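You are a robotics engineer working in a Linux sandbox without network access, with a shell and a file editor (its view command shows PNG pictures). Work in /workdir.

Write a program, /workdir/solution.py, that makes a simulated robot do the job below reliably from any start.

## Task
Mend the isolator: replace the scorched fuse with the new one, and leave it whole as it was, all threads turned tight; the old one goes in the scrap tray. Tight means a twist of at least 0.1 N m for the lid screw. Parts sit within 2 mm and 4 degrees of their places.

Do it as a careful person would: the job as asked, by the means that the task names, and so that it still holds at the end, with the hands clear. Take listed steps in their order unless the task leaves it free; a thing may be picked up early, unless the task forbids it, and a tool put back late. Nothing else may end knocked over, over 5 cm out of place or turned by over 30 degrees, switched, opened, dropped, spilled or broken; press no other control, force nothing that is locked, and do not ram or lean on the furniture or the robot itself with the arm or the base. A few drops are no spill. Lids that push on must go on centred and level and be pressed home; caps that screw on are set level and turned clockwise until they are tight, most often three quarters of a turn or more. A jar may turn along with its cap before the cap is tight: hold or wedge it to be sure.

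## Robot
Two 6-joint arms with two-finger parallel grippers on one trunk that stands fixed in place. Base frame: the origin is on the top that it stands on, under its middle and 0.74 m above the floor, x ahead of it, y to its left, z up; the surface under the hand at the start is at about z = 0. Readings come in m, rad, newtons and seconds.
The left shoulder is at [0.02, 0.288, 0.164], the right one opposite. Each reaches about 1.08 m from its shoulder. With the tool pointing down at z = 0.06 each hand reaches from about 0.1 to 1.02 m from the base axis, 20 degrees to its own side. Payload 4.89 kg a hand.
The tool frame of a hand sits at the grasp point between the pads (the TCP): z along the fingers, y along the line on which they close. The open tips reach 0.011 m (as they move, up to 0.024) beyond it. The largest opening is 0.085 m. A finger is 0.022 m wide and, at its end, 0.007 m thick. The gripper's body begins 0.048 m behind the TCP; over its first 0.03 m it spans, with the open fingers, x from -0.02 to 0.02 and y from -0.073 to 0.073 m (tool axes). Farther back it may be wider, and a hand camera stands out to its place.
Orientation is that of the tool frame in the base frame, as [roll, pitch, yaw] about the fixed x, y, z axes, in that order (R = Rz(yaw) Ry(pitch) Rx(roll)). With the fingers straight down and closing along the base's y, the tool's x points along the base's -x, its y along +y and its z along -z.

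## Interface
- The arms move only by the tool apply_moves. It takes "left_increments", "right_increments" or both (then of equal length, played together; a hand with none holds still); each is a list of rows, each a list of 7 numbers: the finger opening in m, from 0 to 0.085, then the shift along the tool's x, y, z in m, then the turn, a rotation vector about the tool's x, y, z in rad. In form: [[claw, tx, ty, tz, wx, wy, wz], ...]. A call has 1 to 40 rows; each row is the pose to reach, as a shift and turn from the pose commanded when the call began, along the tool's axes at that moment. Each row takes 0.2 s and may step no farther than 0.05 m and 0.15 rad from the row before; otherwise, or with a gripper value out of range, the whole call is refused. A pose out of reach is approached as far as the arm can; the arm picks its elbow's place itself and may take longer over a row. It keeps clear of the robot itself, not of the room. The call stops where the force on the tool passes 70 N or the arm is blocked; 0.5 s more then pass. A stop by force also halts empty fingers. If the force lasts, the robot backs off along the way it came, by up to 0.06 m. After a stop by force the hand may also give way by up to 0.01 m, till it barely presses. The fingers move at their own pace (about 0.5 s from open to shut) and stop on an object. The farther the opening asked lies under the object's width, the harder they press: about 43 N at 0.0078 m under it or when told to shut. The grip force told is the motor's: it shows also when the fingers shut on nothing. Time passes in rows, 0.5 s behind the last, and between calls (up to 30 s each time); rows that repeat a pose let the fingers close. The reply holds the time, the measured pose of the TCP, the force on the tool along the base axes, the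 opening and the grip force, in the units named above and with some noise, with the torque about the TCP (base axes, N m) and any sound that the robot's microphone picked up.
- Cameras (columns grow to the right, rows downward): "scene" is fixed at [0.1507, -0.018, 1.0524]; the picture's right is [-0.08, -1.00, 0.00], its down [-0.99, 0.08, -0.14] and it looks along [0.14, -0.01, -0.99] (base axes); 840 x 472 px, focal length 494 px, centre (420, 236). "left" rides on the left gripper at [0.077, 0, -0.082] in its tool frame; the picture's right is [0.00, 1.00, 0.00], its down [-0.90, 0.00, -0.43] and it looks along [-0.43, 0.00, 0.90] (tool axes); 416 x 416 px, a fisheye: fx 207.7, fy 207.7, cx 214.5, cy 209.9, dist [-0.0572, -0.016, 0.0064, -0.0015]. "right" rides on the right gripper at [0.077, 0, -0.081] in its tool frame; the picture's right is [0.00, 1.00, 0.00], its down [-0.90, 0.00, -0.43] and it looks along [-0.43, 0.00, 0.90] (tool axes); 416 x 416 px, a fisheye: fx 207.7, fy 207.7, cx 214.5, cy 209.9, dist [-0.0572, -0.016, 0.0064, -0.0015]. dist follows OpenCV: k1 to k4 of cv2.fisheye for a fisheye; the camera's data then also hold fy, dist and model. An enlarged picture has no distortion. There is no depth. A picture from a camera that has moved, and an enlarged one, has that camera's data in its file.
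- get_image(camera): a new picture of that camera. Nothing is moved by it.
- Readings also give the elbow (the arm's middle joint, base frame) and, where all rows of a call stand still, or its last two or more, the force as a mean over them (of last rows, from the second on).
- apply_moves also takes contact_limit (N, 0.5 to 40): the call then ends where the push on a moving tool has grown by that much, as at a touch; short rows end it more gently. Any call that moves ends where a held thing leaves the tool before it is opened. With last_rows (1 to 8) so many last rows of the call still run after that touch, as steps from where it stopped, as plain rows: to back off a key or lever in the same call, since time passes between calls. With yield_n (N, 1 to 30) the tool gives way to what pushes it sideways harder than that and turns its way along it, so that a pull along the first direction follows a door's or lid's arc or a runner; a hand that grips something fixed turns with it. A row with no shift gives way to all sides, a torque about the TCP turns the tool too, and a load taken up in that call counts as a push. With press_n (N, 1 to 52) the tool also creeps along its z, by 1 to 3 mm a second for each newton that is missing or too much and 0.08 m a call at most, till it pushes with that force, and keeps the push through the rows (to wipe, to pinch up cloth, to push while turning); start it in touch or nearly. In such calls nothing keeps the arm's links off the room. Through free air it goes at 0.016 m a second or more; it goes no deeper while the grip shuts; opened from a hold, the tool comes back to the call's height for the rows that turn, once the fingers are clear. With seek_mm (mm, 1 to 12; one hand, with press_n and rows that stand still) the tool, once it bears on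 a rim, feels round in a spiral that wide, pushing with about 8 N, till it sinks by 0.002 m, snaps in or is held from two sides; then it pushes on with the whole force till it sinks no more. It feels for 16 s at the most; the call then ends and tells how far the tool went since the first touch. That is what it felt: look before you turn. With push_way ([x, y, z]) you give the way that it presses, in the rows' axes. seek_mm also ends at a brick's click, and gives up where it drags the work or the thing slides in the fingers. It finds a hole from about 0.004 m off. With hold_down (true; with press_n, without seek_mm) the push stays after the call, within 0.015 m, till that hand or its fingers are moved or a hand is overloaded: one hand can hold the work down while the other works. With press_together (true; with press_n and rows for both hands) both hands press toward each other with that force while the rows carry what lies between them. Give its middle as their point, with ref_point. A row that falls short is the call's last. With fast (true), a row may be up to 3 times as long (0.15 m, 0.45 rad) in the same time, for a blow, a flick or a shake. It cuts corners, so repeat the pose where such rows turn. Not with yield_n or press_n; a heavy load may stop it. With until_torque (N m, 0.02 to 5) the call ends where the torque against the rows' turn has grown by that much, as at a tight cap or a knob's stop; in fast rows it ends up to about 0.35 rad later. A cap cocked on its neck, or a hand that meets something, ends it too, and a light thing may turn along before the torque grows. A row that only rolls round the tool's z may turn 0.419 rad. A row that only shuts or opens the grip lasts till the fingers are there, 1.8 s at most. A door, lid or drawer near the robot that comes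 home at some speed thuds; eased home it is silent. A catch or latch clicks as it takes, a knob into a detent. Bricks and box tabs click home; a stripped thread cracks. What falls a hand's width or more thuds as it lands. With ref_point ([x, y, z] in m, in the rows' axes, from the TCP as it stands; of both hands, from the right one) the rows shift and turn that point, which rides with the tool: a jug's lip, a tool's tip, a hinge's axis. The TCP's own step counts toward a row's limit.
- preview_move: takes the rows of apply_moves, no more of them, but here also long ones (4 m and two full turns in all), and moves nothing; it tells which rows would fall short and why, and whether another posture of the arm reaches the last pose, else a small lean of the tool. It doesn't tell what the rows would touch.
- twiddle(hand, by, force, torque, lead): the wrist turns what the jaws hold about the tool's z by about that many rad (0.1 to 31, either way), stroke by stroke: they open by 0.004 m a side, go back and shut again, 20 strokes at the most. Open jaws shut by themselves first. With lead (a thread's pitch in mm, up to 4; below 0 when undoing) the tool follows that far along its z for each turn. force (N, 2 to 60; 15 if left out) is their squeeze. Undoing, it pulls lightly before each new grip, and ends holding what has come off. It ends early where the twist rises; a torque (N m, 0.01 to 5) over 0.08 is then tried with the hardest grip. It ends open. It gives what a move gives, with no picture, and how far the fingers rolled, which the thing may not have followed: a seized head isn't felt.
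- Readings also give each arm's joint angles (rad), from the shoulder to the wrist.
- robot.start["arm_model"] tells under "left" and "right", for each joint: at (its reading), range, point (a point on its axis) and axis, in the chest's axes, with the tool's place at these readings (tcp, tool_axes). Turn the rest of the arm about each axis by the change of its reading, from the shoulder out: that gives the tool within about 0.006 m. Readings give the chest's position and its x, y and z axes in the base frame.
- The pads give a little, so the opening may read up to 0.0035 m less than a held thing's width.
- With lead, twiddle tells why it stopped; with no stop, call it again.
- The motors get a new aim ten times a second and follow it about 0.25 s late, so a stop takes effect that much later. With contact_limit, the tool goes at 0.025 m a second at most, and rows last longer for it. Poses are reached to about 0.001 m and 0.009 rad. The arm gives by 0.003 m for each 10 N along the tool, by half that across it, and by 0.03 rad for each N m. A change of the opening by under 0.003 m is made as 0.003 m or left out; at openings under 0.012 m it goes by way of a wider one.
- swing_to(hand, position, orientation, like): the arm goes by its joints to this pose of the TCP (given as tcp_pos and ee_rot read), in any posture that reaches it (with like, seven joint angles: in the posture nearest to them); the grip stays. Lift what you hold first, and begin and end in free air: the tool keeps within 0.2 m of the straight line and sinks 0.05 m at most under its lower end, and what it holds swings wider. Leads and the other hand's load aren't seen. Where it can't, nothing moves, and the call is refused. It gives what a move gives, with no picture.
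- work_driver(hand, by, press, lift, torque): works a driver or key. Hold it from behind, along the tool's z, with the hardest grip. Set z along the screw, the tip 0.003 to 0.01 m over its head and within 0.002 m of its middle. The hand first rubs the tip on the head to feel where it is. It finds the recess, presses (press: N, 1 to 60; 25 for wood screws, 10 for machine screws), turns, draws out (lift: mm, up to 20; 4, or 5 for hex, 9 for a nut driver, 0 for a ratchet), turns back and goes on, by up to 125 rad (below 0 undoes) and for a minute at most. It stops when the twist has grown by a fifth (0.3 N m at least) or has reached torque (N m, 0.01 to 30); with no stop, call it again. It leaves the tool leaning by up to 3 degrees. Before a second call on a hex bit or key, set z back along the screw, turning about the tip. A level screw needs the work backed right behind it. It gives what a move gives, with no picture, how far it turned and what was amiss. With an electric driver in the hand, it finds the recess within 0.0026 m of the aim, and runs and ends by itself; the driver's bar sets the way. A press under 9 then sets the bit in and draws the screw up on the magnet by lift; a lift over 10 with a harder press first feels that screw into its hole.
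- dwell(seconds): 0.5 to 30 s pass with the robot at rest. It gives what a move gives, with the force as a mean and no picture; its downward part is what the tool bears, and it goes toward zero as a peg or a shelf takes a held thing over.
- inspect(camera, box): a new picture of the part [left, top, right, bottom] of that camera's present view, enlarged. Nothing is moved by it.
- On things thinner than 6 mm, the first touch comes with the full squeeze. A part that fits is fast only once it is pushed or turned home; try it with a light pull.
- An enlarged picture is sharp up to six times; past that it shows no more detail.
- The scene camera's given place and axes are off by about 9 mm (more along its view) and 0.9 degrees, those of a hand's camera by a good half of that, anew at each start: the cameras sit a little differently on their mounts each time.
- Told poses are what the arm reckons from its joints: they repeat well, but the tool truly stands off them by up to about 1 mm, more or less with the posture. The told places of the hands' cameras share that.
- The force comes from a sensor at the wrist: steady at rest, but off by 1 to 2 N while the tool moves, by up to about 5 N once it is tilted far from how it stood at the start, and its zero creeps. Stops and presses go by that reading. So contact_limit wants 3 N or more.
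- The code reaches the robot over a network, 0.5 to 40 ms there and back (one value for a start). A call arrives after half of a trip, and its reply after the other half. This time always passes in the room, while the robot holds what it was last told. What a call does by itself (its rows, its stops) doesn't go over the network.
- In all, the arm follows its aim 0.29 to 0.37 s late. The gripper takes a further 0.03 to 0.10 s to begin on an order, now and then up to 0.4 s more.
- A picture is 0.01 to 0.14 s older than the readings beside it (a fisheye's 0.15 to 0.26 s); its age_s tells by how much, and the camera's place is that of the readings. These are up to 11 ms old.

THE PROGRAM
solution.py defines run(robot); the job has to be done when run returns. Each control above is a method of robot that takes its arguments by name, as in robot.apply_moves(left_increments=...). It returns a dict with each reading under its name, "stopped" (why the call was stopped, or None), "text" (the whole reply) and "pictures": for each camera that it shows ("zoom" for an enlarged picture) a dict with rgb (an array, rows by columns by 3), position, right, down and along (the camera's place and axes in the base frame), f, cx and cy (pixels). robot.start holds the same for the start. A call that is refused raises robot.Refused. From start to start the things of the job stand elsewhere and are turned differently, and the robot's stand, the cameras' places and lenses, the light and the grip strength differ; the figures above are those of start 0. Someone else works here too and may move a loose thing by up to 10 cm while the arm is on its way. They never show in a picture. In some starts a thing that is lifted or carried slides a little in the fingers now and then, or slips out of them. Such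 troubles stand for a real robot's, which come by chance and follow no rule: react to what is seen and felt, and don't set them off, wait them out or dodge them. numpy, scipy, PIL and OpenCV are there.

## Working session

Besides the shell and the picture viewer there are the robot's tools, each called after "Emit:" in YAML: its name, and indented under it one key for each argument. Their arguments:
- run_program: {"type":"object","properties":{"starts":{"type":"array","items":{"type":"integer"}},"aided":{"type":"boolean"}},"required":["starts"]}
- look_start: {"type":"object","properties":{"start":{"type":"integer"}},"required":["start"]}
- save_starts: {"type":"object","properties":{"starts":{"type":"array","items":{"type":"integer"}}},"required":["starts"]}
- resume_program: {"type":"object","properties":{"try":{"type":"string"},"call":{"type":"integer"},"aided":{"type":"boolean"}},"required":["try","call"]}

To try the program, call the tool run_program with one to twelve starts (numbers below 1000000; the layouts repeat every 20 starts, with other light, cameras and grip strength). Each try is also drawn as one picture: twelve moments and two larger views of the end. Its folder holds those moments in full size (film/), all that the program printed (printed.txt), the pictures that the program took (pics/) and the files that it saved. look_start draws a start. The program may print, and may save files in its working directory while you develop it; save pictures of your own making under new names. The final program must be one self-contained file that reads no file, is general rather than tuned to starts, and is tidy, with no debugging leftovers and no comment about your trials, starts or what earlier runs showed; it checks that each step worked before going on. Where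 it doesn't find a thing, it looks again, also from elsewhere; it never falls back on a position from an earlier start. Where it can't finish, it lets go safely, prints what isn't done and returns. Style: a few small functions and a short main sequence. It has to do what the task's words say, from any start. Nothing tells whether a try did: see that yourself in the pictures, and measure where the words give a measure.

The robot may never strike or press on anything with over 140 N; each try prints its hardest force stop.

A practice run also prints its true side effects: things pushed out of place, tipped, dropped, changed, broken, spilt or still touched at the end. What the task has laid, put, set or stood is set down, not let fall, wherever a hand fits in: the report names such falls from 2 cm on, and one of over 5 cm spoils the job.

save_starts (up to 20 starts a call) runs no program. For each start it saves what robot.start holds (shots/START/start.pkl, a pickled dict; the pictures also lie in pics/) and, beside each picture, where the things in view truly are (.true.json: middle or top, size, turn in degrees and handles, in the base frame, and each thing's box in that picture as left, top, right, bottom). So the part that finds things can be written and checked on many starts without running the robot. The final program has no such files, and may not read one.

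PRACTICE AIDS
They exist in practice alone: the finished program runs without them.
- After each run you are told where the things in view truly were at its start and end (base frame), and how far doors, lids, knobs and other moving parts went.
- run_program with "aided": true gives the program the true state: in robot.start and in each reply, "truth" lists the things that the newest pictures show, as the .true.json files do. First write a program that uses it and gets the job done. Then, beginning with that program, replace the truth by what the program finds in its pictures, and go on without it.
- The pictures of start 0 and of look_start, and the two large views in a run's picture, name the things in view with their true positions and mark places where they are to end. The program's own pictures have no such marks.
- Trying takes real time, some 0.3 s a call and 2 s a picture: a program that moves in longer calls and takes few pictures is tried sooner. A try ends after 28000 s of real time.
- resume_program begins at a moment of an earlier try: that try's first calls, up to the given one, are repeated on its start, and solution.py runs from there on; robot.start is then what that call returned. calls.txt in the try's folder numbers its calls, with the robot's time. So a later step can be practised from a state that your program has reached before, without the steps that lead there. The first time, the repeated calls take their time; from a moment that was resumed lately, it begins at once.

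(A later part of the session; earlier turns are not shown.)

```bash
cd /workdir/dev; cat mk.sh t_common.py t_res.py t5.py t_drop.py t6.py; cat dry.py; cat dryall.sh
```

```text
#!/bin/bash
# mk.sh test : src/*.py + t_common.py + test -> solution.py ; mk.sh alone : final (without #DEV lines)
cd /workdir/dev
if [ -z "$1" ]; then cat src/*.py | grep -v '#DEV' > ../solution.py; else cat src/*.py t_common.py t_res.py $1.py > ../solution.py; fi
python3 -m py_compile ../solution.py


import pickle, sys, traceback
np.set_printoptions(precision=4, suppress=True, linewidth=200)
LOG=[]; TRUTH={}; TAG=['']
class Spy:
    def __init__(s,robot): s.r=robot; s.start=robot.start; s.Refused=robot.Refused; s.note(robot.start); s.t=0; s.n=0
    def note(s,r):
        if r.get('truth'):
            for n in {t['name'] for t in r['truth']}: TRUTH[n]=[t for t in r['truth'] if t['name']==n]
            s.last=r['truth']
    def __getattr__(s,n):
        f=getattr(s.r,n)
        def g(**k):
            r=f(**k); s.n+=1; s.t=r.get('time',s.t)
            if n in('get_image','inspect'): s.note(r)
            extra=[l for l in r['text'].split('\n') if not l.startswith(('left_','right_','chest','time','left joints allow','right joints allow','hardest press','stops so far'))]
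            if 'leant' in r['text'] or 'passed its limit' in r['text']: print('!! HIT',s.n,TAG[0])
            if n not in('get_image','inspect','preview_move') and extra: print(f'   [{s.n} t{s.t:.0f}]',' | '.join(e.replace('the force on the tool changed by as much as was asked','CONTACT').split('; the commanded pose')[0][:300] for e in extra))
            return r
        return g
_init=Picture.__init__
def _pinit(s,data,hand_pose,gap,mount):
    _init(s,data,hand_pose,gap,mount)
    LOG.append(dict(tag=TAG[0],pic=dict(data,rgb=cv2.imencode('.png',data['rgb'])[1].tobytes()),pose=hand_pose.copy(),gap=gap,mount=mount.copy(),truth=getattr(SPY,'last',None)))
Picture.__init__=_pinit
def tag(t): TAG[0]=t
def tpose(n,z=0,k=0): t=TRUTH[n][k]; return at(*t['centre'][:2],z,np.radians(t['yaw']))
def tshow(*names):
    print('      T',[(t['name'][:12],t.get('centre'),t.get('yaw'),t.get('tilt'),t.get('now')) for t in SPY.last if any(n in t['name'] for n in names)])
def st(h,t=''): print(f'{t:12s} [{SPY.n} t{SPY.t:.0f}] {h.name[0]} p{h.pose[:3,3]} F{h.force} M{h.moment} gap {h.gap}')
def run(robot):
    global SPY
    SPY=Spy(robot)
    import contextlib, io
    out=io.StringIO()
    with contextlib.redirect_stdout(out):
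        try: main(SPY)
        except Exception: traceback.print_exc(file=sys.stdout)
    open('out.txt','w').write(out.getvalue()); pickle.dump(LOG,open('log.pkl','wb'))
    L=out.getvalue().split('\n'); print([l for l in L if l.startswith('==')][-1:], [l[3:60] for l in L if l.startswith('!!')][:5], L[-2][:200])
def resumed(robot,claw=0.):
    robot.start=dict(robot.start); robot.start['pictures']={n:robot.get_image(camera=n)['pictures'][n] for n in('left','right')}
    b=Bench(robot); b.right.claw=claw; return b
def ortho_(m): 
    m=np.array(m,float); m[:3,:3]=Rotation.from_matrix(m[:3,:3]).as_matrix(); return m
def main(robot):
    b=Bench(robot)
    for index,(name,step,*args) in enumerate(STEPS):
        print('==',name,SPY.n,round(SPY.t)); tag(name); step(b,*args)
    b.travel(b.right,REST['right']); print('== done',SPY.n,round(SPY.t))

KEYS={0: (0.5444, 0.1347), 1: (0.6394, 0.104), 2: (0.4746, -0.0019), 3: (0.5963, 0.2045), 4: (0.5532, -0.0941), 5: (0.5753, 0.1888), 6: (0.384, -0.0595), 7: (0.5547, 0.0843), 8: (0.3886, -0.0029), 9: (0.5505, 0.1091), 10: (0.6389, 0.1019), 11: (0.5482, 0.1179), 12: (0.5304, 0.1819), 13: (0.6141, 0.0709), 14: (0.5487, 0.1123), 15: (0.5446, 0.1341), 16: (0.5538, 0.0878), 17: (0.5475, 0.1221), 18: (0.5904, 0.1902), 19: (0.559, 0.0469)}
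def which(robot): return min(KEYS,key=lambda s:norm(np.array(KEYS[s])-robot.start['left_tcp_pos'][:2]))
def callers():
    f=sys._getframe(1); out=[]
    while f: out.append(f.f_code.co_name); f=f.f_back
    return out
DROPS=[]; RNG=np.random.default_rng()
_play=Hand.play
def _dplay(s,poses,**o):
    """DROPS: (step, part name, window, height of the foot at which it is let go)"""
    if s.load and DROPS and DROPS[0][0] in TAG[0] and DROPS[0][1]==s.load.name:
        _,_,win,h=DROPS[0]; names=callers(); zs=[(p@s.hold)[2,3] for p in [s.pose]+poses]
        k=None
        if win=='lift' and 'take' in names and zs[-1]>h>zs[0]-0.02 and zs[-1]>zs[0]: k=raised(s.pose,h-zs[0])
        if win=='lower' and ('lower' in names or 'find_tip' in names) and 'travel' not in names and zs[-1]<h: k=raised(s.pose,h-zs[0])
        if win=='carry' and 'travel' in names: k=poses[min(h,len(poses)-1)]; _play(s,poses[:h])
        if k is not None:
            DROPS.pop(0); _play(s,[k,k]); part=s.load; s.load=None; s.claw=min(0.085,s.gap+0.012); d=RNG.choice([-1,1])*RNG.uniform(0.004,0.012); w=RNG.uniform(-0.06,0.06)
            _play(s,[k@spin(0,w*j,0,(d*j,0,0)) for j in (1,2)]+[k@spin(0,w*2,0,(d*2,0,-0.015))]); s.load=part; s.claw=0
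            print('!! DROP',part.name,win,h,round(d,4)); raise Lost(f'the {part.name} slipped')
    return _play(s,poses,**o)
Hand.play=_dplay

KEYS={0: (0.5444, 0.1347), 1: (0.6394, 0.104), 2: (0.4746, -0.0019), 3: (0.5963, 0.2045), 4: (0.5532, -0.0941), 5: (0.5753, 0.1888), 6: (0.384, -0.0595), 7: (0.5547, 0.0843), 8: (0.3886, -0.0029), 9: (0.5505, 0.1091), 10: (0.6389, 0.1019), 11: (0.5482, 0.1179), 12: (0.5304, 0.1819), 13: (0.6141, 0.0709), 14: (0.5487, 0.1123), 15: (0.5446, 0.1341), 16: (0.5538, 0.0878), 17: (0.5475, 0.1221), 18: (0.5904, 0.1902), 19: (0.559, 0.0469)}
def which(robot): return min(KEYS,key=lambda s:norm(np.array(KEYS[s])-robot.start['left_tcp_pos'][:2]))
def callers():
    f=sys._getframe(1); out=[]
    while f: out.append(f.f_code.co_name); f=f.f_back
    return out
DROPS=[]; RNG=np.random.default_rng()
_play=Hand.play
def _dplay(s,poses,**o):
    """DROPS: (step, part name, window, height of the foot at which it is let go)"""
    if s.load and DROPS and DROPS[0][0] in TAG[0] and DROPS[0][1]==s.load.name:
        _,_,win,h=DROPS[0]; names=callers(); zs=[(p@s.hold)[2,3] for p in [s.pose]+poses]
        k=None
        if win=='lift' and 'take' in names and zs[-1]>h>zs[0]-0.02 and zs[-1]>zs[0]: k=raised(s.pose,h-zs[0])
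        if win=='lower' and ('lower' in names or 'find_tip' in names) and 'travel' not in names and zs[-1]<h: k=raised(s.pose,h-zs[0])
        if win=='carry' and 'travel' in names: k=poses[min(h,len(poses)-1)]; _play(s,poses[:h])
        if k is not None:
            DROPS.pop(0); _play(s,[k,k]); part=s.load; s.load=None; s.claw=min(0.085,s.gap+0.012); d=RNG.choice([-1,1])*RNG.uniform(0.004,0.012); w=RNG.uniform(-0.06,0.06)
            _play(s,[k@spin(0,w*j,0,(d*j,0,0)) for j in (1,2)]+[k@spin(0,w*2,0,(d*2,0,-0.015))]); s.load=part; s.claw=0
            print('!! DROP',part.name,win,h,round(d,4)); raise Lost(f'the {part.name} slipped')
    return _play(s,poses,**o)
Hand.play=_dplay

PLAN={0:('pull','plug','lift',0.07),1:('pull','plug','lower',0.045),2:('lid off','lid','lift',0.09),3:('lid off','lid','lower',0.05),
 4:('guard off','guard','lift',0.075),5:('scrap','scorched fuse','lift',0.065),6:('scrap','scorched fuse','lower',0.055),
 7:('new fuse','new fuse','lift',0.05),8:('new fuse','new fuse','lower',0.065),9:('undo','screwdriver','lift',0.055),10:('undo','screwdriver','lower',0.08),11:('pull','plug','carry',1)}
def main(robot):
    b=Bench(robot); DROPS.append(PLAN[which(robot)%12]); h=b.right
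    try:
        for index,(name,step,*args) in enumerate(STEPS):
            print('==',name,SPY.n,round(SPY.t)); tag(name); step(b,*args)
    except Lost:
        part,last=h.load,h.held; h.load=None; b.where.pop(part,None); b.fitted.discard(part); tag('fallen')
        h.slide(h.pose@at(z=-0.06)); h.jaws(0.085); centre=at(*last[:2,3],0.02); z=0.3 if part is DRIVER else 0.17
        for roll in (1.7,0,-1.7):
            yaw=arm_shape(1,down(*last[:2,3],z)).swing+roll
            poses=[down(*last[:2,3],z+extra,yaw+t) for extra in (0,0.05,0.1) for t in (0,0.4,-0.4)]
            b.travel(h,b.choose(h,[(3*p[2,3],[p],p) for p in poses]))
            h.zoom(carry(centre,post(norm(part.half)+0.04,(0,0.03)))); LOG[-1].update(kind='fallen',part=part.name,last=last,where={p.name:w for p,w in b.where.items()})
            h.wide(); LOG[-1].update(kind='fallenwide',part=part.name,last=last)
        tshow(part.name.split()[-1],'lid screw')
import sys,time
ARGS=sys.argv[1:]
__name__='x'; exec(open('plan.py').read()); exec(open('plan2.py').read().split('for s in')[0].split('\n',1)[1])
def caller(n=6): 
    f=sys._getframe(1); out=[]
    while f: out.append(f.f_code.co_name); f=f.f_back
    return out
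WORST=[]; CUR={}
def fplay(self,poses,**o):
    names=caller(); b=CUR['b']
    poses=[pose for pair in zip([self.pose]+poses,poses) for pose in line(*pair,0.047)]; CUR['rows']+=len(poses)
    ign=() if 'travel' in names else [CUR.get('part'),*( [BOX,*b.fitted] if self is b.left or self.load or CUR.get('part') in b.fitted else [])]+([BLOCK] if self.load is DRIVER or CUR.get('part') is DRIVER else [])+([TRAY] if self.load is OLD_FUSE else [])
    if 'set_way' not in names or 'travel' in names:
      for p in poses:
        c=b.clearance(self,p,ign,moving='travel' in names)
        if c<0.004: WORST.append((round(c*1e3),CUR['step'],[n for n in names if n not in('fplay','slide','caller')][0],why(b,self,p,list(ign)+[self.load])+str(p[:3,3].round(2))))
    self.pose=poses[-1]; self.stopped=None; self.gap=self.load.width(inv(self.hold)) if self.load else self.claw
    if 'grasp' in names and self.claw==0: self.gap=CUR['part'].width(inv(b.where[CUR['part']])@self.pose)
    up=[n for n in names if n not in('fplay','slide','caller')][0]
    if 'contact_limit' in o:
        if up=='hold_down': self.pose=raised(self.pose,0.012); self.stopped='x'
        if up=='find_tip': self.pose=raised(self.pose,0.01); self.stopped='x'
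        if up=='take' and CUR['part'] in(PLUG,OLD_FUSE): self.pose=raised(self.pose,-0.018); self.stopped='x'
        if up=='lower' and o['contact_limit']==4: self.pose=raised(self.pose,0.004); self.stopped='x'
    if 'press_n' in o or up=='set_way': self.heard+=' snap click'
    return not self.stopped
Hand.play=fplay; Hand.gauge=lambda s:None; Hand.wide=lambda s:None; Hand.zoom=lambda s,p:type('P',(),dict(cover=lambda *a:0))()
def _to(s,part,hold): s.load,s.hold=part,hold
Hand.take_on=_to; sight=lambda b,p:True; run_screw=lambda *a:True; fit=lambda pic,pa,place,slack,reach=0:place(0*slack)
_grasp=grasp
def grasp(b,part):
    CUR['part']=part; r=_grasp(b,part)
    if part is DRIVER: CUR["dg"]=CUR.get("dg",())[-3:]+(np.sign(b.right.hold[1,1]),round(np.arccos(-b.right.hold[2,2]),2),round(b.clearance(b.right,b.right.pose,[DRIVER]),3))
    return r
def job(s,seed=None):
    b,T=layout(s); CUR.update(b=b,rows=0); WORST.clear(); b.right.pose=down(0.37,-0.45,HIGH)
    G=GRID.reshape(-1,3); free=np.min([box_distance(G,tpose(T[n]),np.r_[np.array(T[n]['size'][:2])/2,1]) for n in T if n in('leaflet','fuse rest','screw stand','return tags','blue bin')]+[norm(G[:,:2]-c,axis=1)-0.08 for c in([0.06,-0.42],[0.06,0.42],[0.02,0])]+[T['leaflet']['centre'][0]+0.1-G[:,0],G[:,1]+0.66],axis=0)
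    b.free=np.float32(free.reshape(GRID.shape[:2]).clip(0)); note_=''
    if seed is not None:
        rng=np.random.default_rng(seed*100+s); part=[NEW_FUSE,NEW_FUSE,TRAY,BLOCK,BOX][seed%5]
        for _ in range(200):
            a=rng.random()*6.3; d=0.04+0.06*rng.random(); pl=at(d*np.cos(a),d*np.sin(a))@b.where[part]
            pts=carry(pl,np.array([(x,y,0) for x in np.linspace(-1,1,7) for y in np.linspace(-1,1,5)])*part.half)
            if b.on_map(b.free,pts).min()>0.02 and min(box_distance(pts,b.where[o],o.half+UP).min() for o in(NEW_FUSE,TRAY,BLOCK,BOX) if o is not part)>0.025:
                note(b,DOCK if part is BLOCK else part,pl); note_=f'{part.name} {pl[:2,3]}'; break
    res='ok'; t=time.time()
    try:
        for name,step,*a in STEPS[1:]: CUR['step']=name[:18]; step(b,*a)
        b.travel(b.right,REST['right'])
    except Failed as e:
        res=f'FAIL {CUR["step"]}: {e}'; tb=e.__traceback__; fs=[]
        while tb: fs.append(tb.tb_frame); tb=tb.tb_next
        res+=str([f.f_code.co_name for f in fs[2:]]); v=fs[-1].f_locals
        if fs[-1].f_code.co_name=='travel' and v['rows']:
            h=v['hand']; cs=[b.clearance(h,p,moving=True) for p in v['rows']]; k=int(np.argmin(cs)); res+=f" {h.name} {h.pose[:3,3]} {v['goal'][:3,3]} {k}/{len(cs)} {cs[k]:.3f} {why(b,h,v['rows'][k],[h.load])}"

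    w={}
    for c,*k in sorted(WORST,reverse=True): w[tuple(k[:2])]=(c,k[2])
    print(s,note_,res,CUR.get('dg'),CUR['rows'],f'{time.time()-t:.0f}s',sorted([(v[0],k[0],k[1],v[1]) for k,v in w.items()])[:3],flush=True)
if ARGS:
  for seed in ([None] if len(ARGS)<2 else eval(ARGS[1])):
    for s in eval(ARGS[0]): job(s,seed)
python3 dry.py 'range(0,20,2)' "$1" > /tmp/d0 2>&1 & python3 dry.py 'range(1,20,2)' "$1" > /tmp/d1 2>&1; wait; cat /tmp/d0 /tmp/d1 | grep -v 'ok.*\[\]$' | cut -c1-300;  cat /tmp/d0 /tmp/d1 | wc -l
```

```bash
cd /workdir; ls runs | tr '\n' ' '; grep -l -i "slipped" runs/*/out.txt; for f in $(grep -l -i "slipped" runs/0[23]*/out.txt | head -8); do echo "--- $f"; grep -v '^  File\|^    \S\|^Traceback' $f | tail -6 | cut -c1-260; done
```

```text
002_start9 003_start0 004_start0 005_start0 006_start0 007_start0 008_start0 009_start0 010_start0 011_start0 012_start0 013_start0 014_start0 015_start0 016_start0 017_start16 018_start0 018_start1 018_start12 018_start14 018_start16 018_start19 018_start6 018_start7 019_start0 020_start1 020_start12 020_start14 020_start16 020_start19 020_start6 020_start7 021_start0 022_start0 023_start0 024_start0 025_start0 026_start0 027_start0 028_start1 028_start2 028_start3 028_start4 028_start5 028_start6 029_start4 030_start1 030_start2 030_start3 030_start4 030_start5 030_start6 030_start7 030_start8 031_start10 031_start11 031_start12 031_start13 031_start14 031_start15 031_start16 031_start3 031_start4 031_start9 032_start0 032_start1 032_start10 032_start11 032_start2 032_start3 032_start4 032_start5 032_start6 032_start7 032_start8 032_start9 033_start7 034_start7 035_start7 036_start7 runs/030_start5/out.txt
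runs/031_start12/out.txt
runs/031_start14/out.txt
runs/032_start9/out.txt
--- runs/030_start5/out.txt
   [42 t82] heard: pop
   [47 t93] stopped in row 2 (right hand): the held thing left the tool
         ~~~~^^^^^
                                                    ~~~~^^^^^^^^^
           ~~~~~~~~~^^^^^^^^^^^^^^^^^^^^^^^^^^^^^^^^^^^^^^^^^^^^^^^^^^^^^^^^
<run_path>.Lost: the plug slipped out of the fingers
--- runs/031_start12/out.txt
   bias plug [-0.1766  0.0596  0.8221] 0.89
   [390 t612] stopped in row 3 (right hand): the held thing left the tool
         ~~~~^^^^^
                                                    ~~~~^^^^^^^^^
           ~~~~~~~~~^^^^^^^^^^^^^^^^^^^^^^^^^^^^^^^^^^^^^^^^^^^^^^^^^^^^^^^^
<run_path>.Lost: the plug slipped out of the fingers
--- runs/031_start14/out.txt
         ~~~~^^^^^
                                                    ~~~~^^^^^^^^^
       ~~~~~^^^^^^^^^^^^^^^^^^^^
           ~~~~~~~~~~^^^^^^^^^^^^^^^^^^^^^^^^^^^^^^^^^^^^^^^^^^^^^^^^^^^^^^^^^^^^^^^^^^^^^^^^^^^
           ~~~~~~~~~^^^^^^^^^^^^^^^^^^^^^^^^^^^^^^^^^^^^^^^^^^^^^^^^^^^^^^^^
<run_path>.Lost: the guard slipped out of the fingers
--- runs/032_start9/out.txt

During handling of the above exception, another exception occurred:

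         ~~~~^^^^^
               ~~~~~~~~^^^^^^^^^^^^^^^^^^^^^^^^^^^^^^^^^^^^^
<run_path>.Failed: there is no room for the arm
```

```bash
cd /workdir/dev; cat plan.py plan2.py f2.py pr.sh v2.py | head -150; ls
```

```text
exec(open('util.py').read())
import json
class R: pass
def layout(s):
    T={}
    for f in glob.glob(f'/workdir/shots/{s}/**/*.true.json',recursive=True):
        d=json.load(open(f))
        for t in (d if isinstance(d,list) else d.get('things',[])): T[t['name']]=t
    for r in glob.glob(f'/workdir/runs/*_start{s}/log.pkl'):
        for e in pickle.load(open(r,'rb'))[:10]:
            for t in e.get('truth') or []: T.setdefault(t['name'],t)
    r=R(); r.start=pickle.load(open(f'/workdir/shots/{s}/start.pkl','rb')); b=Bench(r); b.left.pose=REST['left']
    note(b,LID,tpose(T['isolator lid'],0.046))
    if 'tool block' in T: note(b,DOCK,tpose(T['tool block']))
    note(b,NEW_FUSE,tpose(T['new fuse'])); note(b,TRAY,tpose(T['scrap tray']))
    lf=tpose(T['leaflet']); b.from_tall=np.float32(np.maximum(box_distance(GRID.reshape(-1,3),lf,np.array([.213,.1,1])),0).reshape(GRID.shape[:2]))
    return b,T
if __name__=='__main__':
  for s in range(20):
    b,T=layout(s); out=[]
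    for part in (PLUG,DRIVER,LID,GUARD,OLD_FUSE,NEW_FUSE):
        if part not in b.where: out.append('?'); continue
        pl=b.where[part]
        try:
            g=best_grip(b,part,pl); c=min(b.clearance(b.right,q,[part]) for q in (pl@g,pl@g@at(z=-.11),raised(pl@g,.08)))
            out.append(f"{part.name[:4]} {c*1e3:3.0f} L{np.arcsin((at(yaw=-heading(g))@g)[0,2])*-1:.2f} k{skew(g):.1f} w{part.width(g)*1e3:.0f}".replace('L-0.00','').replace('L0.00','').replace('k0.0','').replace('k-0.0',''))
        except Failed as e: out.append(part.name+' FAIL')
        if part in b.fitted: b.fitted.discard(part); del b.where[part]
    print(s,' | '.join(out))
__name__='x'; exec(open('plan.py').read())
def why(b,hand,pose,ignore):
    shape=arm_shape(hand.side,pose)
    if shape is None: return 'reach'
    tool=np.c_[carry(pose,GRIPPER[:,:3]),GRIPPER[:,3]]; balls=np.vstack([tool,shape[2]]); c,r=balls[:,:3],balls[:,3]
    g={'table':c[:,2],'post':box_distance(c,*POST),'tall':np.maximum(b.on_map(b.from_tall,c-np.outer(c[:,2],LEAFLET_LEAN),1.),c[:,2]-0.27)}
    g.update({p.name[:6]:box_distance(c,pl@at(*p.middle),p.half) for p,pl in b.where.items() if p not in ignore})
    g={k:((v-r).min(),(v-r).argmin()) for k,v in g.items()}; g['self']=(between(tool,shape[2][:4])-.025,0); g['joint']=(shape[3],0); other=b.left if hand is b.right else b.right; g['other']=(between(balls,np.vstack([np.c_[carry(other.pose, GRIPPER[:, :3]), GRIPPER[:, 3]], arm_shape(other.side, other.pose)[2]])),0)
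    k=min(g,key=lambda k:g[k][0]); return f'{k}{g[k][1]}:{g[k][0]*1e3:.0f}'
for s in (2,7,12,15,16):
    b,T=layout(s)
    for p in (PLUG,LID,GUARD,OLD_FUSE): b.fitted.discard(p); del b.where[p]
    pl=b.where[NEW_FUSE]; print(s,'fuse',pl[:2,3],T['new fuse']['yaw'],'driver',b.where[DRIVER][:2,3],'box',b.where[BOX][:2,3],T['isolator lid']['yaw'],'leaflet',T['leaflet']['centre'][:2])
    print('   ',[why(b,b.right,pl@g,[NEW_FUSE]) for g in NEW_FUSE.grips])
exec(open('util.py').read())
import time
ims=[]
for r in sys.argv[1:]:
    L=load(r); E=[e for e in L if e.get('kind')=='fallen']
    for k in range(0,len(E),3):
        G=E[k:k+3]; part=PARTS[G[0]['part']]; P=[PIC(e,e['mount']) for e in G]; t=time.time()
        if part is DRIVER: continue
        pose,score=locate_fallen(P,part,G[0]['last'],G[0].get('span',0.04))
        T=[t for t in G[-1]['truth'] if t['name'].split()[-1]==part.name.split()[-1] and (part.name[:3] in t['name'] or 'fuse' not in part.name)]
        off=UP*0.013 if part is LID else part.middle
        print(r,part.name,round(score,2),(carry(pose,off)-T[0]['centre'])*1e3 if T else '',round(np.degrees(heading(pose)),1),'tilt',round(np.degrees(np.arccos(pose[2,2])),1),T and (T[0]['yaw'],T[0]['tilt'],T[0]['centre'][2]),f'{time.time()-t:.1f}s')
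        ims.append(label(wire(P[1],part.patches,pose,300),r[4:]))
show(ims,5)
#!/bin/bash
f=/workdir/runs/$1/out.txt; [ -f $f ] || f=/workdir/runs/$1/printed.txt
sed -e 's/np.float64//g' -e 's/; the commanded pose now.*//' -e 's/stopped in row [0-9]* //' $f | grep -v 'hand): CONTACT$' | cut -c1-${2:-150}
exec(open('util.py').read())
import sys
L=load(sys.argv[1]); last={}
for i,e in enumerate(L):
    for t in e.get('truth') or []:
        if any(k in t['name'] for k in ('screw ','bar','shaft','lid screw')) and 'stand' not in t['name']: continue
        c=np.r_[t['centre'],t.get('yaw',0)/2000] if 'centre' in t else None
        if c is None: continue
        if t['name'] in last and np.abs(c-last[t['name']]).max()>0.0025 and (len(sys.argv)<3 or any(k in t['name'] for k in sys.argv[2].split(','))): print(i,e['tag'][:20],'|',t['name'],last[t['name']][:3],'->',c[:3],t.get('yaw'),t.get('tilt'),'hand',e['pose'][:3,3])
        last[t['name']]=c
c1.py
c2.py
dry.py
dryall.sh
e1.py
e10.py
e11.py
e12.py
e2.py
e3.py
e4.py
e5.py
e6.py
e7.py
e8.py
e9.py
ends.py
f1.py
f2.py
f3.py
kin.py
lib0.py
mk.sh
mont.py
p3.py
p4.py
plan.py
plan2.py
pr.sh
src
src_031
t1.py
t2.py
t3.py
t4.py
t5.py
t6.py
t7.py
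t_common.py
t_drop.py
t_res.py
util.py
v1.py
v2.py
v3.py
v4.py
v5.py
```

```bash
cd /workdir/dev; ./pr.sh 031_start13 130 | sed -n 1,220p
```

```text
== find the things 0 0
   spot lid (array([ 0.1901, -0.0785,  0.046 ]), (-93.50000000000006)) 0.8714334993324143
   spot screwdriver in its block (array([ 0.373, -0.464,  0.   ]), (131.0)) 0.8999849612107719
   cal [ 0.4683 -0.2541 -0.1904] [2.5728 0.2547 4.2145] 0.25964455573938494
   spot screwdriver in its block (array([ 0.372, -0.462,  0.   ]), (131.0)) 0.8952248654722225
   spot scrap tray (array([0.315, 0.135, 0.   ]), (93.99999999999999)) 0.9624999761581421
   spot new fuse (array([ 0.3124, -0.2012,  0.    ]), (176.5)) 0.8973196820788893
== pull the plug 24 51
   sight lid [-0.0101  0.1801] [-0.08  0.69  0.81]
grasp        [33 t67] r p[ 0.1855 -0.1283  0.0873] F[-0.3 -2.3  0.6] M[-0.06  0.    0.  ] gap 0.0161
   bias plug [-0.6542  0.4837  0.5899] 0.6
hold touch   [40 t80] l p[ 0.1906 -0.0387  0.0978] F[ 0.7 -0.5  1.2] M[ 0.18  0.09 -0.01] gap 0.0
    [-0.1824 -0.1469  2.9919]
   [42 t84] heard: pop
   gauge plug [0.88 0.94 0.94] [ 0.5  0.2 -0.9] [ 0.5  0.2 -0.9]
   settled [-0.0264  0.3954 14.1007]
   touched [ 0.888  -0.5116  0.1007] [0.3 0.2 0.8]
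== undo the lid screws 57 109
   sight screwdriver [2.0345 3.4544] [-3.32  0.81  0.97]
grasp        [63 t121] r p[ 0.3729 -0.4586  0.2001] F[-0.3  0.   2.7] M[ 0.01 -0.02  0.01] gap 0.042
   bias screwdriver [-1.0559  0.1713  1.991 ] 0.93
   gauge screwdriver [0.93 0.93 0.93] [-0.8 -0.2 -0.1] [-0.2 -1.2  0. ]
   [73 t146] heard: click
bar          [73 t146] l p[ 0.2779 -0.0954  0.2347] F[ 2.7 -1.7 -0.6] M[ 0.19  0.13 -0.08] gap 0.0851
   sight lid [-0.0955 -0.2524] [-0.02  0.56  0.71]
   gauge screwdriver [0.93 0.93 0.93] [-0.4 -0.2 -0.1] [ 0.3 -0.6  0.2]
   tip touch [0.502  0.8895 0.1211]
   tip [2.1152 0.6421 0.0164] 0.82
   sight lid [0.2521 0.1224] [-0.04  0.56  0.75]
   touch [-0.0244 -0.322   1.8627]
   run [ 0.8375 -0.1648  0.8692] [-0.2  0.   5.7] [ 0.11 -0.15  0.  ]
   run [0.413  0.0706 2.1656] [-0.5  0.   9.2] [ 0.03 -0.05 -0.01]
   run [0.7503 0.0631 3.7692] [-0.2  0.2  9. ] [ 0.1  -0.08 -0.01]
   run [ 0.4749 -0.2723  4.5736] [0.4 0.4 7.1] [ 0.04 -0.2   0.  ]
   run [ 0.5001 -0.2574  4.8656] [0.1 0.3 5. ] [ 0.04 -0.12 -0.01]
   run [ 0.4503 -0.2369  4.7692] [0.  0.5 7.4] [ 0.08 -0.13 -0.01]
   sight lid [ 0.2965 -0.2184] [0.07 0.79 0.76]
   gauge screwdriver [0.94 0.93 0.93] [ 0.8 -0.5  0.2] [ 1.8 -1.1  0.6]
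   tip touch [-0.9262  0.1924 -0.3331]
   tip [-1.1017 -0.3849  0.0088] 0.81
   sight lid [-0.2934 -0.1924] [-0.01  0.81  0.76]
   touch [1.1457 0.1173 3.4244]
   run [-0.6743  0.1708  2.1179] [-0.8 -0.8  7.9] [-0.08  0.12  0.01]
   run [-0.2743  0.2708  3.5179] [-1.1 -1.2  9.1] [-0.13  0.13 -0.01]
   run [-0.4687  0.1353  4.8133] [-1.  -0.7  8.8] [-0.18  0.1  -0.01]
   run [-0.1799  0.9063  5.7232] [-0.8 -0.6  7.2] [-0.14  0.05  0.  ]
   run [-0.3743  0.5708  5.7179] [-1.  -0.8  6.9] [-0.06  0.03  0.  ]
   run [-0.3743  0.5708  5.7179] [-0.8 -0.9  7.2] [-0.11  0.07  0.  ]
   sight tool block [2.9027 2.485 ] [-3.26  0.7   0.96]
   gauge screwdriver [0.93 0.93 0.94] [ 1.  -0.1  0.2] [ 3.7 -1.5  1.4]
   tip touch [ 0.5368 -0.2831  0.2175]
   tip [-0.1153 -0.1999  0.0001] 0.76
   sight tool block [0.0831 0.1968] [0.04 0.64 0.96]
   stow [-0.2772 -0.2815  7.0924] [ 0.2 -0.2 -2.8]
== take the lid off 129 215
   sight lid [0.1242 0.9474] [-0.01  0.78  0.92]
grasp        [138 t230] r p[ 0.189  -0.0693  0.0815] F[0.1 0.1 0.2] M[ 0.13 -0.1   0.01] gap 0.0119
   bias lid [ 0.5271 -0.0246 -0.5248] 0.93
   gauge lid [0.96 0.93 0.93] [-0.2 -0.1 -0.3] [-0.2 -0.1 -0.3]
   settled [-0.1014 -0.0775 14.1526]
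   touched [ 0.7028  0.5294 -0.1407] [ 0.1  0.5 -0.1]
== take the guard off 148 246
   sight isolator [ 0.1048 -1.0809] [0.02 0.93 0.89]
grasp        [156 t258] r p[ 0.1908 -0.0506  0.056 ] F[-0.1 -0.1  3.3] M[-0.07 -0.07  0.  ] gap 0.0441
   bias guard [-0.585   0.1638  0.5245] 0.82
   gauge guard [0.93 0.96 0.94] [ 0.3 -0.2  0.3] [ 0.3 -0.3  0.4]
   settled [ 0.0878  0.1987 13.7986]
   touched [ 0.1702  0.2492 -0.1005] [-0.4 -0.3  0.7]
== put the scorched fuse in the scrap tray 169 277
   sight isolator [-0.3248 -0.0617] [-0.01  0.89  0.89]
   [177 t290] heard: pop
grasp        [177 t290] r p[ 0.1901 -0.0511  0.043 ] F[-0.1 -0.3  0. ] M[0.05 0.   0.01] gap 0.0213
   bias scorched fuse [-1.3396 -0.6132 -0.332 ] 0.03
   sight scrap tray [ 4.3078 -0.0102] [-1.92  0.8   0.48]
   gauge scorched fuse [0.53 0.53 0.55] [-0.2  0.2  0.3] [-1.8  2.3  5.1]
   settled [-0.1725  0.0039 14.2017]
   touched [-0.1706  0.4394  0.101 ] [-0.1 -0.7  1.4]
== press the new fuse in 191 309
   sight isolator [-0.346  -0.3122] [0.15 0.92 0.86]
   sight new fuse [1.9879 1.8366] [-0.48  0.8   0.89]
grasp        [201 t325] r p[ 0.3139 -0.1995  0.0261] F[0.  0.  0.1] M[ 0.01 -0.02  0.01] gap 0.0217
   bias new fuse [ 0.1055  0.2561 -0.0276] 0.88
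   gauge new fuse [0.57 0.5  0.41] [ 1.  -0.6  0.5] [ 6.3 -5.3  3.3]
   settled [ 0.9416  0.2698 16.0022]
   touched [-0.4457  0.0638  7.404 ] [-1.   0.6 -2.5]
   pressed [-0.2907  0.5131  6.6051] [-5.4 -0.1  9.2]
   [213 t344] heard: snap
   pushed [ 0.1549  1.28   -2.5981] [-12.5  -5.8  46.1]
== put the guard back 215 347
!! choose 0.01 [ 0.1886 -0.0711  0.145 ]
   sight isolator [-0.0359  0.1276] [0.02 0.91 0.86]
   sight guard [0.1295 0.227 ] [-0.04  0.69  0.97]
grasp        [225 t362] r p[0.4505 0.1101 0.0259] F[-0.3 -0.3  0.8] M[ 0.07 -0.03  0.02] gap 0.0441
   bias guard [-0.2569  0.3343  0.422 ] 0.95
   gauge guard [0.98 0.96 0.96] [-0.   0.  -0.1] [-0.  0. -0.]
   settled [-0.0905  0.1573 16.0004]
   touched [ 0.0095  0.0573 -0.0996] [-0.3  0.1  0.9]
   pressed [-0.0603  0.1335 -0.199 ] [0.4 0.5 6.4]
== put the lid back 238 380
!! choose 0.01 [ 0.1886 -0.071   0.145 ]
   sight isolator [-0.1293  0.2853] [0.01 0.88 0.89]
   sight lid [0.4698 0.1997] [0.1  0.8  0.84]
grasp        [248 t394] r p[ 0.4314 -0.0598  0.0348] F[-0.3 -0.6  0.3] M[ 0.15 -0.08  0.03] gap 0.0119
   bias lid [-0.1778  0.3147 -0.4696] 0.89
   gauge lid [0.83 0.95 0.95] [ 0.2  0.1 -0. ] [ 0.2  0.1 -0. ]
   settled [ 0.1939  0.1294 18.0311]
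   touched [ 0.109  -0.2809 -0.0199] [-0.1 -0.5  0.8]
   pressed [ 0.0246  0.2229 -0.2496] [-3.7 -1.9 15.2]
== tighten the lid screws 258 410
   sight screwdriver [-1.5478  0.6704] [-0.28  0.78  0.97]
grasp        [267 t427] r p[ 0.3765 -0.4579  0.1999] F[0.  0.2 0.2] M[-0.04 -0.01  0.  ] gap 0.042
   bias screwdriver [-0.5285  0.3259  1.5208] 0.93
   gauge screwdriver [0.93 0.93 0.93] [-0.4 -0.1 -0.1] [-0.3 -0.3 -0.1]
   [277 t452] heard: click
bar          [277 t452] l p[ 0.3224 -0.0957  0.2348] F[-2.4 -0.6  0.3] M[0.23 0.01 0.04] gap 0.0851
   sight lid [ 0.1244 -0.3146] [-0.02  0.58  0.76]
   gauge screwdriver [0.93 0.93 0.62] [-0.4  0.1 -0. ] [-1.6 -1.3 -0.9]
   tip touch [0.5765 0.4194 0.0448]
   tip [1.3349 1.7555 0.0166] 0.81
   sight lid [0.4527 0.3489] [-0.    0.51  0.76]
   touch [ 0.0756 -0.902   7.3754]
   run [-0.4866  0.4638  4.9728] [-1.1 -0.5  4.3] [-0.03  0.07  0.04]
   run [-0.1978  0.2376  4.2743] [-0.9 -0.3  5.3] [-0.05  0.02  0.02]
   run [-0.0981  0.3419  3.1743] [-0.9 -0.5  5.6] [-0.06  0.04  0.03]
   run [-0.5332  0.2466  2.5708] [-1.  -0.7  5. ] [-0.08  0.05  0.04]
   run [-0.4332  0.2466  1.6708] [-0.9 -0.7  5.2] [-0.1   0.11  0.03]
   run [-0.5931  0.3069  0.9734] [-1.  -0.4  5.7] [-0.12  0.04  0.13]
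   [299 t480] heard: click
   run [-0.6298  0.1353  0.87  ] [ 0.3 -0.2  7. ] [-0.12  0.12  0.54]
   sight lid [-0.1813 -0.6872] [-0.36  0.79  0.81]
   gauge screwdriver [0.92 0.94 0.75] [0.3 0.  0. ] [ 8.2 -5.4  3.4]
   tip touch [ 1.0769 -0.1217 -0.1169]
   tip [ 0.3979 -0.6663  0.0018] 0.81
   sight lid [-0.2401 -0.2465] [0.03 0.78 0.85]
   touch [-0.7013  0.5508  6.1077]
   run [-0.6249  0.7574  5.6033] [-1.3  0.2  5.4] [0.02 0.18 0.04]
   run [-0.925   0.476   4.6969] [-1.4 -0.6  6.7] [-0.1   0.2   0.03]
   run [-0.7013  0.8632  3.8028] [-1.7  0.2  5.1] [0.03 0.22 0.02]
   run [-0.7485  0.7514  3.1047] [-1.   0.7  5.2] [0.04 0.15 0.03]
   run [-0.9013  0.7508  2.2077] [-1.5  0.3  5.6] [0.09 0.2  0.01]
   run [-0.7797  1.0348  1.1058] [-0.4 -1.4  8.2] [0.08 0.22 0.81]
   [318 t501] heard: click
   run [-0.5562  1.042   1.1058] [-1.5  0.3  5.9] [0.07 0.22 0.38]
   sight tool block [-0.2466  0.1805] [-0.03  0.68  0.96]
   gauge screwdriver [0.93 0.93 0.93] [1.1 0.2 0.3] [ 3.1 -0.9  1.1]
   tip touch [-0.0138  0.0314  0.194 ]
   tip [-0.0123  0.9616  0.0049] 0.81
   sight tool block [-0.0409  0.0512] [0.01 0.64 0.96]
   stow [0.9524 0.1668 6.8158] [-0.6 -0.5 -3.1]
== press the plug home 335 523
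   sight lid [-0.0714  0.5532] [-0.13  0.9   0.92]
   sight plug [0.9139 0.0124] [0.02 1.   0.95]
grasp        [346 t542] r p[ 0.3108 -0.0901  0.0585] F[-0.2 -0.2  0.7] M[ 0.01 -0.02  0.01] gap 0.0161
   bias plug [-0.0452  0.4736  0.5049] 0.88
   gauge plug [0.68 0.61 0.61] [-0.3  0.4 -0.1] [-0.3  0.4 -0.1]
   settled [ 0.609   0.3437 28.6   ]
   touched [ 0.1046 -0.0264  1.2   ] [-0.1  0.2  1.3]
   pressed [0.1878 0.3815 0.9999] [-1.2 -0.8  9. ]
   [358 t560] heard: snap
   pushed [ 0.4097 -0.3092 -2.0993] [-9.  -9.4 48.6]
== done 361 568
```

```bash
cd /workdir/dev; ./pr.sh 031_start10 130 | sed -n '/put the guard back/,/tighten/p'; python3 v2.py 031_start10 lid,guard,isolator | tail -12 | cut -c1-200
```

```text
== put the guard back 221 359
   sight isolator [ 0.2861 -0.0037] [0.04 0.92 0.9 ]
   sight guard [0.46   0.1778] [0.07 0.76 0.99]
grasp        [231 t373] r p[0.4504 0.1095 0.0259] F[ 1.2 -0.4  0.6] M[0.04 0.11 0.  ] gap 0.0442
   bias guard [0.1136 0.2266 0.0676] 0.94
   gauge guard [0.88 0.92 0.92] [ 0.   0.6 -0.1] [ 0.   0.6 -0.1]
   settled [ 0.0978 -0.7866 15.897 ]
   touched [0.0834 0.6809 0.0999] [ 0.2 -0.4  1.3]
   pressed [-0.0087  0.7383  0.0014] [-3.9 -5.1 13.7]
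== put the lid back 244 392
!! choose 0.01 [ 0.2344 -0.0817  0.145 ]
   sight isolator [-0.4839  0.1352] [0.   0.89 0.89]
   sight lid [-0.1696 -0.235 ] [0.03 0.76 0.71]
grasp        [254 t406] r p[ 0.4525 -0.0605  0.0349] F[-0.2  0.1  1.9] M[-0.36  0.03  0.01] gap 0.0122
   bias lid [-0.8751 -0.2597 -0.152 ] 0.98
   gauge lid [0.67 0.85 0.88] [-0.4 -0.1  0. ] [-0.4 -0.1  0. ]
   settled [ 0.3483  0.3873 17.7498]
   touched [0.5958 1.0087 4.8201] [1.8 1.1 0.5]
   pressed [0.0437 0.202  2.0896] [0.7 1.4 6.1]
!! short [0.2296 0.3603 6.9996]
   gauge lid [0.   0.   0.76] [ 0.  1. -0.] [  5.6  -1.3 -28.9]
   gauge lid [0.43 0.73 0.74] [ 1.5 -1.  -4.3] [ 1.5 -0.9 -4.3]
   settled [-0.7769  0.0788 14.5368]
   touched [0.3231 0.0788 0.0368] [ 1.  -0.5 -0.3]
   sight isolator [ 0.5459 -7.9926] [-0.48  0.87  0.87]
   sight isolator [-0.1674  0.0834] [0.02 0.87 0.87]
   sight lid [0.6278 1.116 ] [-0.29  0.76  0.64]
grasp        [293 t460] r p[ 0.4528 -0.0595  0.0352] F[ 0.2 -0.5  0.6] M[ 0.08 -0.01 -0.01] gap 0.0122
   bias lid [-0.0175 -0.3085 -0.5096] 0.98
   gauge lid [0.94 0.95 0.95] [-0.2  0.  -0.4] [-0.2  0.  -0.4]
   settled [ 0.7578  0.1631 17.9179]
   touched [-0.4239  0.2696  1.4179] [-0.2 -0.2 -0.8]
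   pressed [-0.2538  0.6741 -0.1208] [-0.2 -1.6  4.7]
== tighten the lid screws 306 479
45 put the guard back | yellow fuse guard [0.451 0.11  0.007] -> [ 0.227 -0.062  0.099] -71.0 0 hand [ 0.2276 -0.0628  0.1179]
46 put the lid back | yellow fuse guard [ 0.227 -0.062  0.099] -> [ 0.228 -0.062  0.037] -71.0 0 hand [ 0.2339 -0.0813  0.1751]
49 put the lid back | isolator lid [ 0.45  -0.07   0.013] -> [ 0.237 -0.091  0.122] -70.0 0 hand [ 0.2334 -0.0823  0.1442]
50 put the lid back | isolator [ 0.231 -0.092  0.026] -> [ 0.232 -0.103  0.036] -71.0 5 hand [ 0.2335 -0.0808  0.1489]
50 put the lid back | yellow fuse guard [ 0.228 -0.062  0.037] -> [ 0.23  -0.074  0.05 ] -71.0 5 hand [ 0.2335 -0.0808  0.1489]
50 put the lid back | isolator lid [ 0.237 -0.091  0.122] -> [ 0.237 -0.089  0.127] -71.0 29 hand [ 0.2335 -0.0808  0.1489]
51 put the lid back | isolator [ 0.232 -0.103  0.036] -> [ 0.231 -0.1    0.026] -71.0 0 hand [ 0.4487 -0.0725  0.0969]
51 put the lid back | isolator lid [ 0.237 -0.089  0.127] -> [ 0.449 -0.07   0.073] -106.0 4 hand [ 0.4487 -0.0725  0.0969]
52 put the lid back | yellow fuse guard [ 0.23  -0.074  0.05 ] -> [ 0.229 -0.07   0.037] -71.0 0 hand [ 0.2339 -0.0825  0.175 ]
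52 put the lid back | isolator lid [ 0.449 -0.07   0.073] -> [ 0.451 -0.069  0.013] -105.0 0 hand [ 0.2339 -0.0825  0.175 ]
56 put the lid back | isolator lid [ 0.45  -0.069  0.013] -> [ 0.238 -0.1    0.124] -71.0 0 hand [ 0.235  -0.0905  0.1459]
57 tighten the lid scre | isolator lid [ 0.238 -0.1    0.124] -> [ 0.237 -0.098  0.059] -71.0 0 hand [ 0.2495 -0.4374  0.3063]
```

```bash
cd /workdir; for f in runs/0{28,29,30,31}*/out.txt; do awk -v f=$(basename $(dirname $f)) '/^== /{s=$2" "$3" "$4} /touched/{t=$0} /pressed/{p=$0; if (s ~ /guard|lid/) print f, s, t, p} /snap/{sn="SNAP"} /pushed/{print f, s, sn, $0; sn=""}' $f; done | tr -s ' ' | cut -c1-170 | sort -k2,4 -s
```

```text
030_start2 press the new SNAP pushed [-0.119 1.0899 -1.8999] [-7.9 -5. 43. ]
030_start7 press the new SNAP pushed [ 1.3342 -0.2027 -2.2029] [-7.2 -8.3 42.7]
030_start8 press the new SNAP pushed [ 0.9226 0.7297 -0.6018] [-7.3 -5.1 44.1]
031_start10 press the new SNAP pushed [-0.3609 0.8256 -2.5268] [-7.3 -6. 42.6]
031_start11 press the new SNAP pushed [ 0.6381 0.947 -2.0966] [-9.6 -6.4 46.8]
031_start12 press the new SNAP pushed [ 0.6421 1.0239 -3.2 ] [-14.5 -7.4 51.7]
031_start13 press the new SNAP pushed [ 0.1549 1.28 -2.5981] [-12.5 -5.8 46.1]
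031_start15 press the new SNAP pushed [ 0.3763 1.0499 -2.6982] [-11. -3.9 45.9]
031_start16 press the new SNAP pushed [ 0.4406 0.2532 -2.1972] [-9.8 -4.8 42.9]
031_start3 press the new SNAP pushed [ 0.1665 0.8689 -2.9018] [-9.7 -5.9 43. ]
031_start9 press the new SNAP pushed [ 0.3604 1.1717 -3.5996] [-9. -3.8 47.2]
030_start2 press the plug SNAP pushed [ 0.1824 -0.448 -0.694 ] [-10.8 -11.4 48.8]
030_start7 press the plug SNAP pushed [ 0.5093 0.9055 -0.799 ] [-11.2 -3.2 48.2]
030_start8 press the plug SNAP pushed [-0.0284 -0.1061 0.5008] [-11. -10.9 48.6]
031_start10 press the plug SNAP pushed [ 0.8987 -0.0406 -1.0012] [-8. -9. 48.6]
031_start13 press the plug SNAP pushed [ 0.4097 -0.3092 -2.0993] [-9. -9.4 48.6]
031_start15 press the plug SNAP pushed [ 0.4576 -0.153 -0.9962] [-12.5 -5.5 49.9]
031_start16 press the plug SNAP pushed [ 0.7235 -0.3988 -0.5984] [-12. -7.6 49.4]
031_start3 press the plug SNAP pushed [ 1.2821 -0.3469 -1.1958] [ -7.5 -11. 50.2]
031_start9 press the plug SNAP pushed [ 0.8579 -0.6561 -1.6003] [-9.1 -7.1 48.2]
030_start2 put the guard touched [-0.0467 -0.2958 0.1959] [0.7 0.7 1.3] pressed [-0.1667 -0.0667 0.0955] [0.8 0.5 7. ]
030_start7 put the guard touched [-0.0181 0.3195 0.4992] [ 1. -0.2 0. ] pressed [0.3695 0.1423 0.3007] [1.5 0.3 4.1]
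030_start8 put the guard touched [0.0587 0.3538 0.3247] [-0.3 0.8 2.5] pressed [0.3402 0.7871 0.1247] [-1.3 -0.5 6.4]
031_start10 put the guard touched [0.0834 0.6809 0.0999] [ 0.2 -0.4 1.3] pressed [-0.0087 0.7383 0.0014] [-3.9 -5.1 13.7]
031_start11 put the guard touched [-0.0525 0.0592 -0.1513] [ 1.5 -0.4 1.4] pressed [ 0.3827 0.5499 -0.2513] [-0.9 -4. 16.6]
031_start12 put the guard touched [ 0.3862 -0.1988 0.0021] [0.2 0.4 0.8] pressed [ 0.4862 0.0012 -0.0979] [-3.3 0.4 10. ]
031_start13 put the guard touched [ 0.0095 0.0573 -0.0996] [-0.3 0.1 0.9] pressed [-0.0603 0.1335 -0.199 ] [0.4 0.5 6.4]
031_start15 put the guard touched [0.4613 0.0376 4.1992] [ 1. 1.2 -0.9] pressed [ 0.0942 0.0538 -0.1003] [1.8 1.7 5. ]
031_start16 put the guard touched [ 0.143 -0.0528 -0.1755] [0. 0.3 1.2] pressed [ 0.0496 0.3699 -0.4756] [-0.1 -1.4 6. ]
031_start3 put the guard touched [0.2816 0.1625 0.3001] [0. 0.6 1.1] pressed [0.8627 0.5623 0.1013] [-0.3 1.1 6.1]
031_start9 put the guard touched [ 0.3645 0.4273 -0.4001] [ 0.2 -0.5 0.5] pressed [ 0.918 0.703 -0.4999] [-3.1 -1.9 12.3]
030_start2 put the lid touched [-0.1342 -0.3467 1.0103] [ 1. 0.5 -0.7] pressed [-0.0938 0.558 0.5811] [-0.2 0.9 7.5]
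030_start7 put the lid touched [ 0.8183 -0.0379 0.0423] [-0.5 0.1 -0.3] pressed [ 0.3518 -0.3146 0.0214] [-1.8 -2.1 8.2]
030_start8 put the lid touched [0.5887 0.4152 3.1932] [ 2.1 1.2 -2.7] pressed [0.3473 0.6739 0.2 ] [ 0.4 -1.5 7.7]
031_start10 put the lid touched [0.5958 1.0087 4.8201] [1.8 1.1 0.5] pressed [0.0437 0.202 2.0896] [0.7 1.4 6.1]
031_start10 put the lid touched [-0.4239 0.2696 1.4179] [-0.2 -0.2 -0.8] pressed [-0.2538 0.6741 -0.1208] [-0.2 -1.6 4.7]
031_start11 put the lid touched [ 0.0701 -0.1751 2.0719] [ 1. 0.3 -1.2] pressed [-0.0644 0.3286 -0.0006] [ 0.2 -2.7 8.2]
031_start12 put the lid touched [-0.2651 -0.1546 0.6876] [ 0.1 0.3 -0.9] pressed [-0.0109 -0.1484 0.0178] [-0.6 1.1 6.3]
031_start13 put the lid touched [ 0.109 -0.2809 -0.0199] [-0.1 -0.5 0.8] pressed [ 0.0246 0.2229 -0.2496] [-3.7 -1.9 15.2]
031_start15 put the lid touched [0.5374 0.1069 2.1384] [ 1.1 0.7 -0.7] pressed [ 0.6127 0.9205 -0.2668] [1.3 1.5 2.8]
031_start16 put the lid touched [0.4421 0.6516 0.9807] [ 0.4 0.5 -0.7] pressed [ 1.0813 1.1231 -0.17 ] [0.6 1.7 3.7]
031_start3 put the lid touched [-0.1255 0.367 0.2506] [ 1.2 -0.3 -3.7] pressed [ 0.3675 0.2364 -1.7058] [-1.6 -2.8 8.3]
031_start9 put the lid touched [-0.4643 0.4665 4.4496] [ 0.7 0.7 -4.9] pressed [ 0.0136 0.7226 -0.1805] [-1.2 3.3 4.4]basename: extra operand ‘runs/028_start3’
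Try 'basename --help' for more information.
awk: fatal: cannot open file `runs/028*/out.txt' for reading: No such file or directory
```

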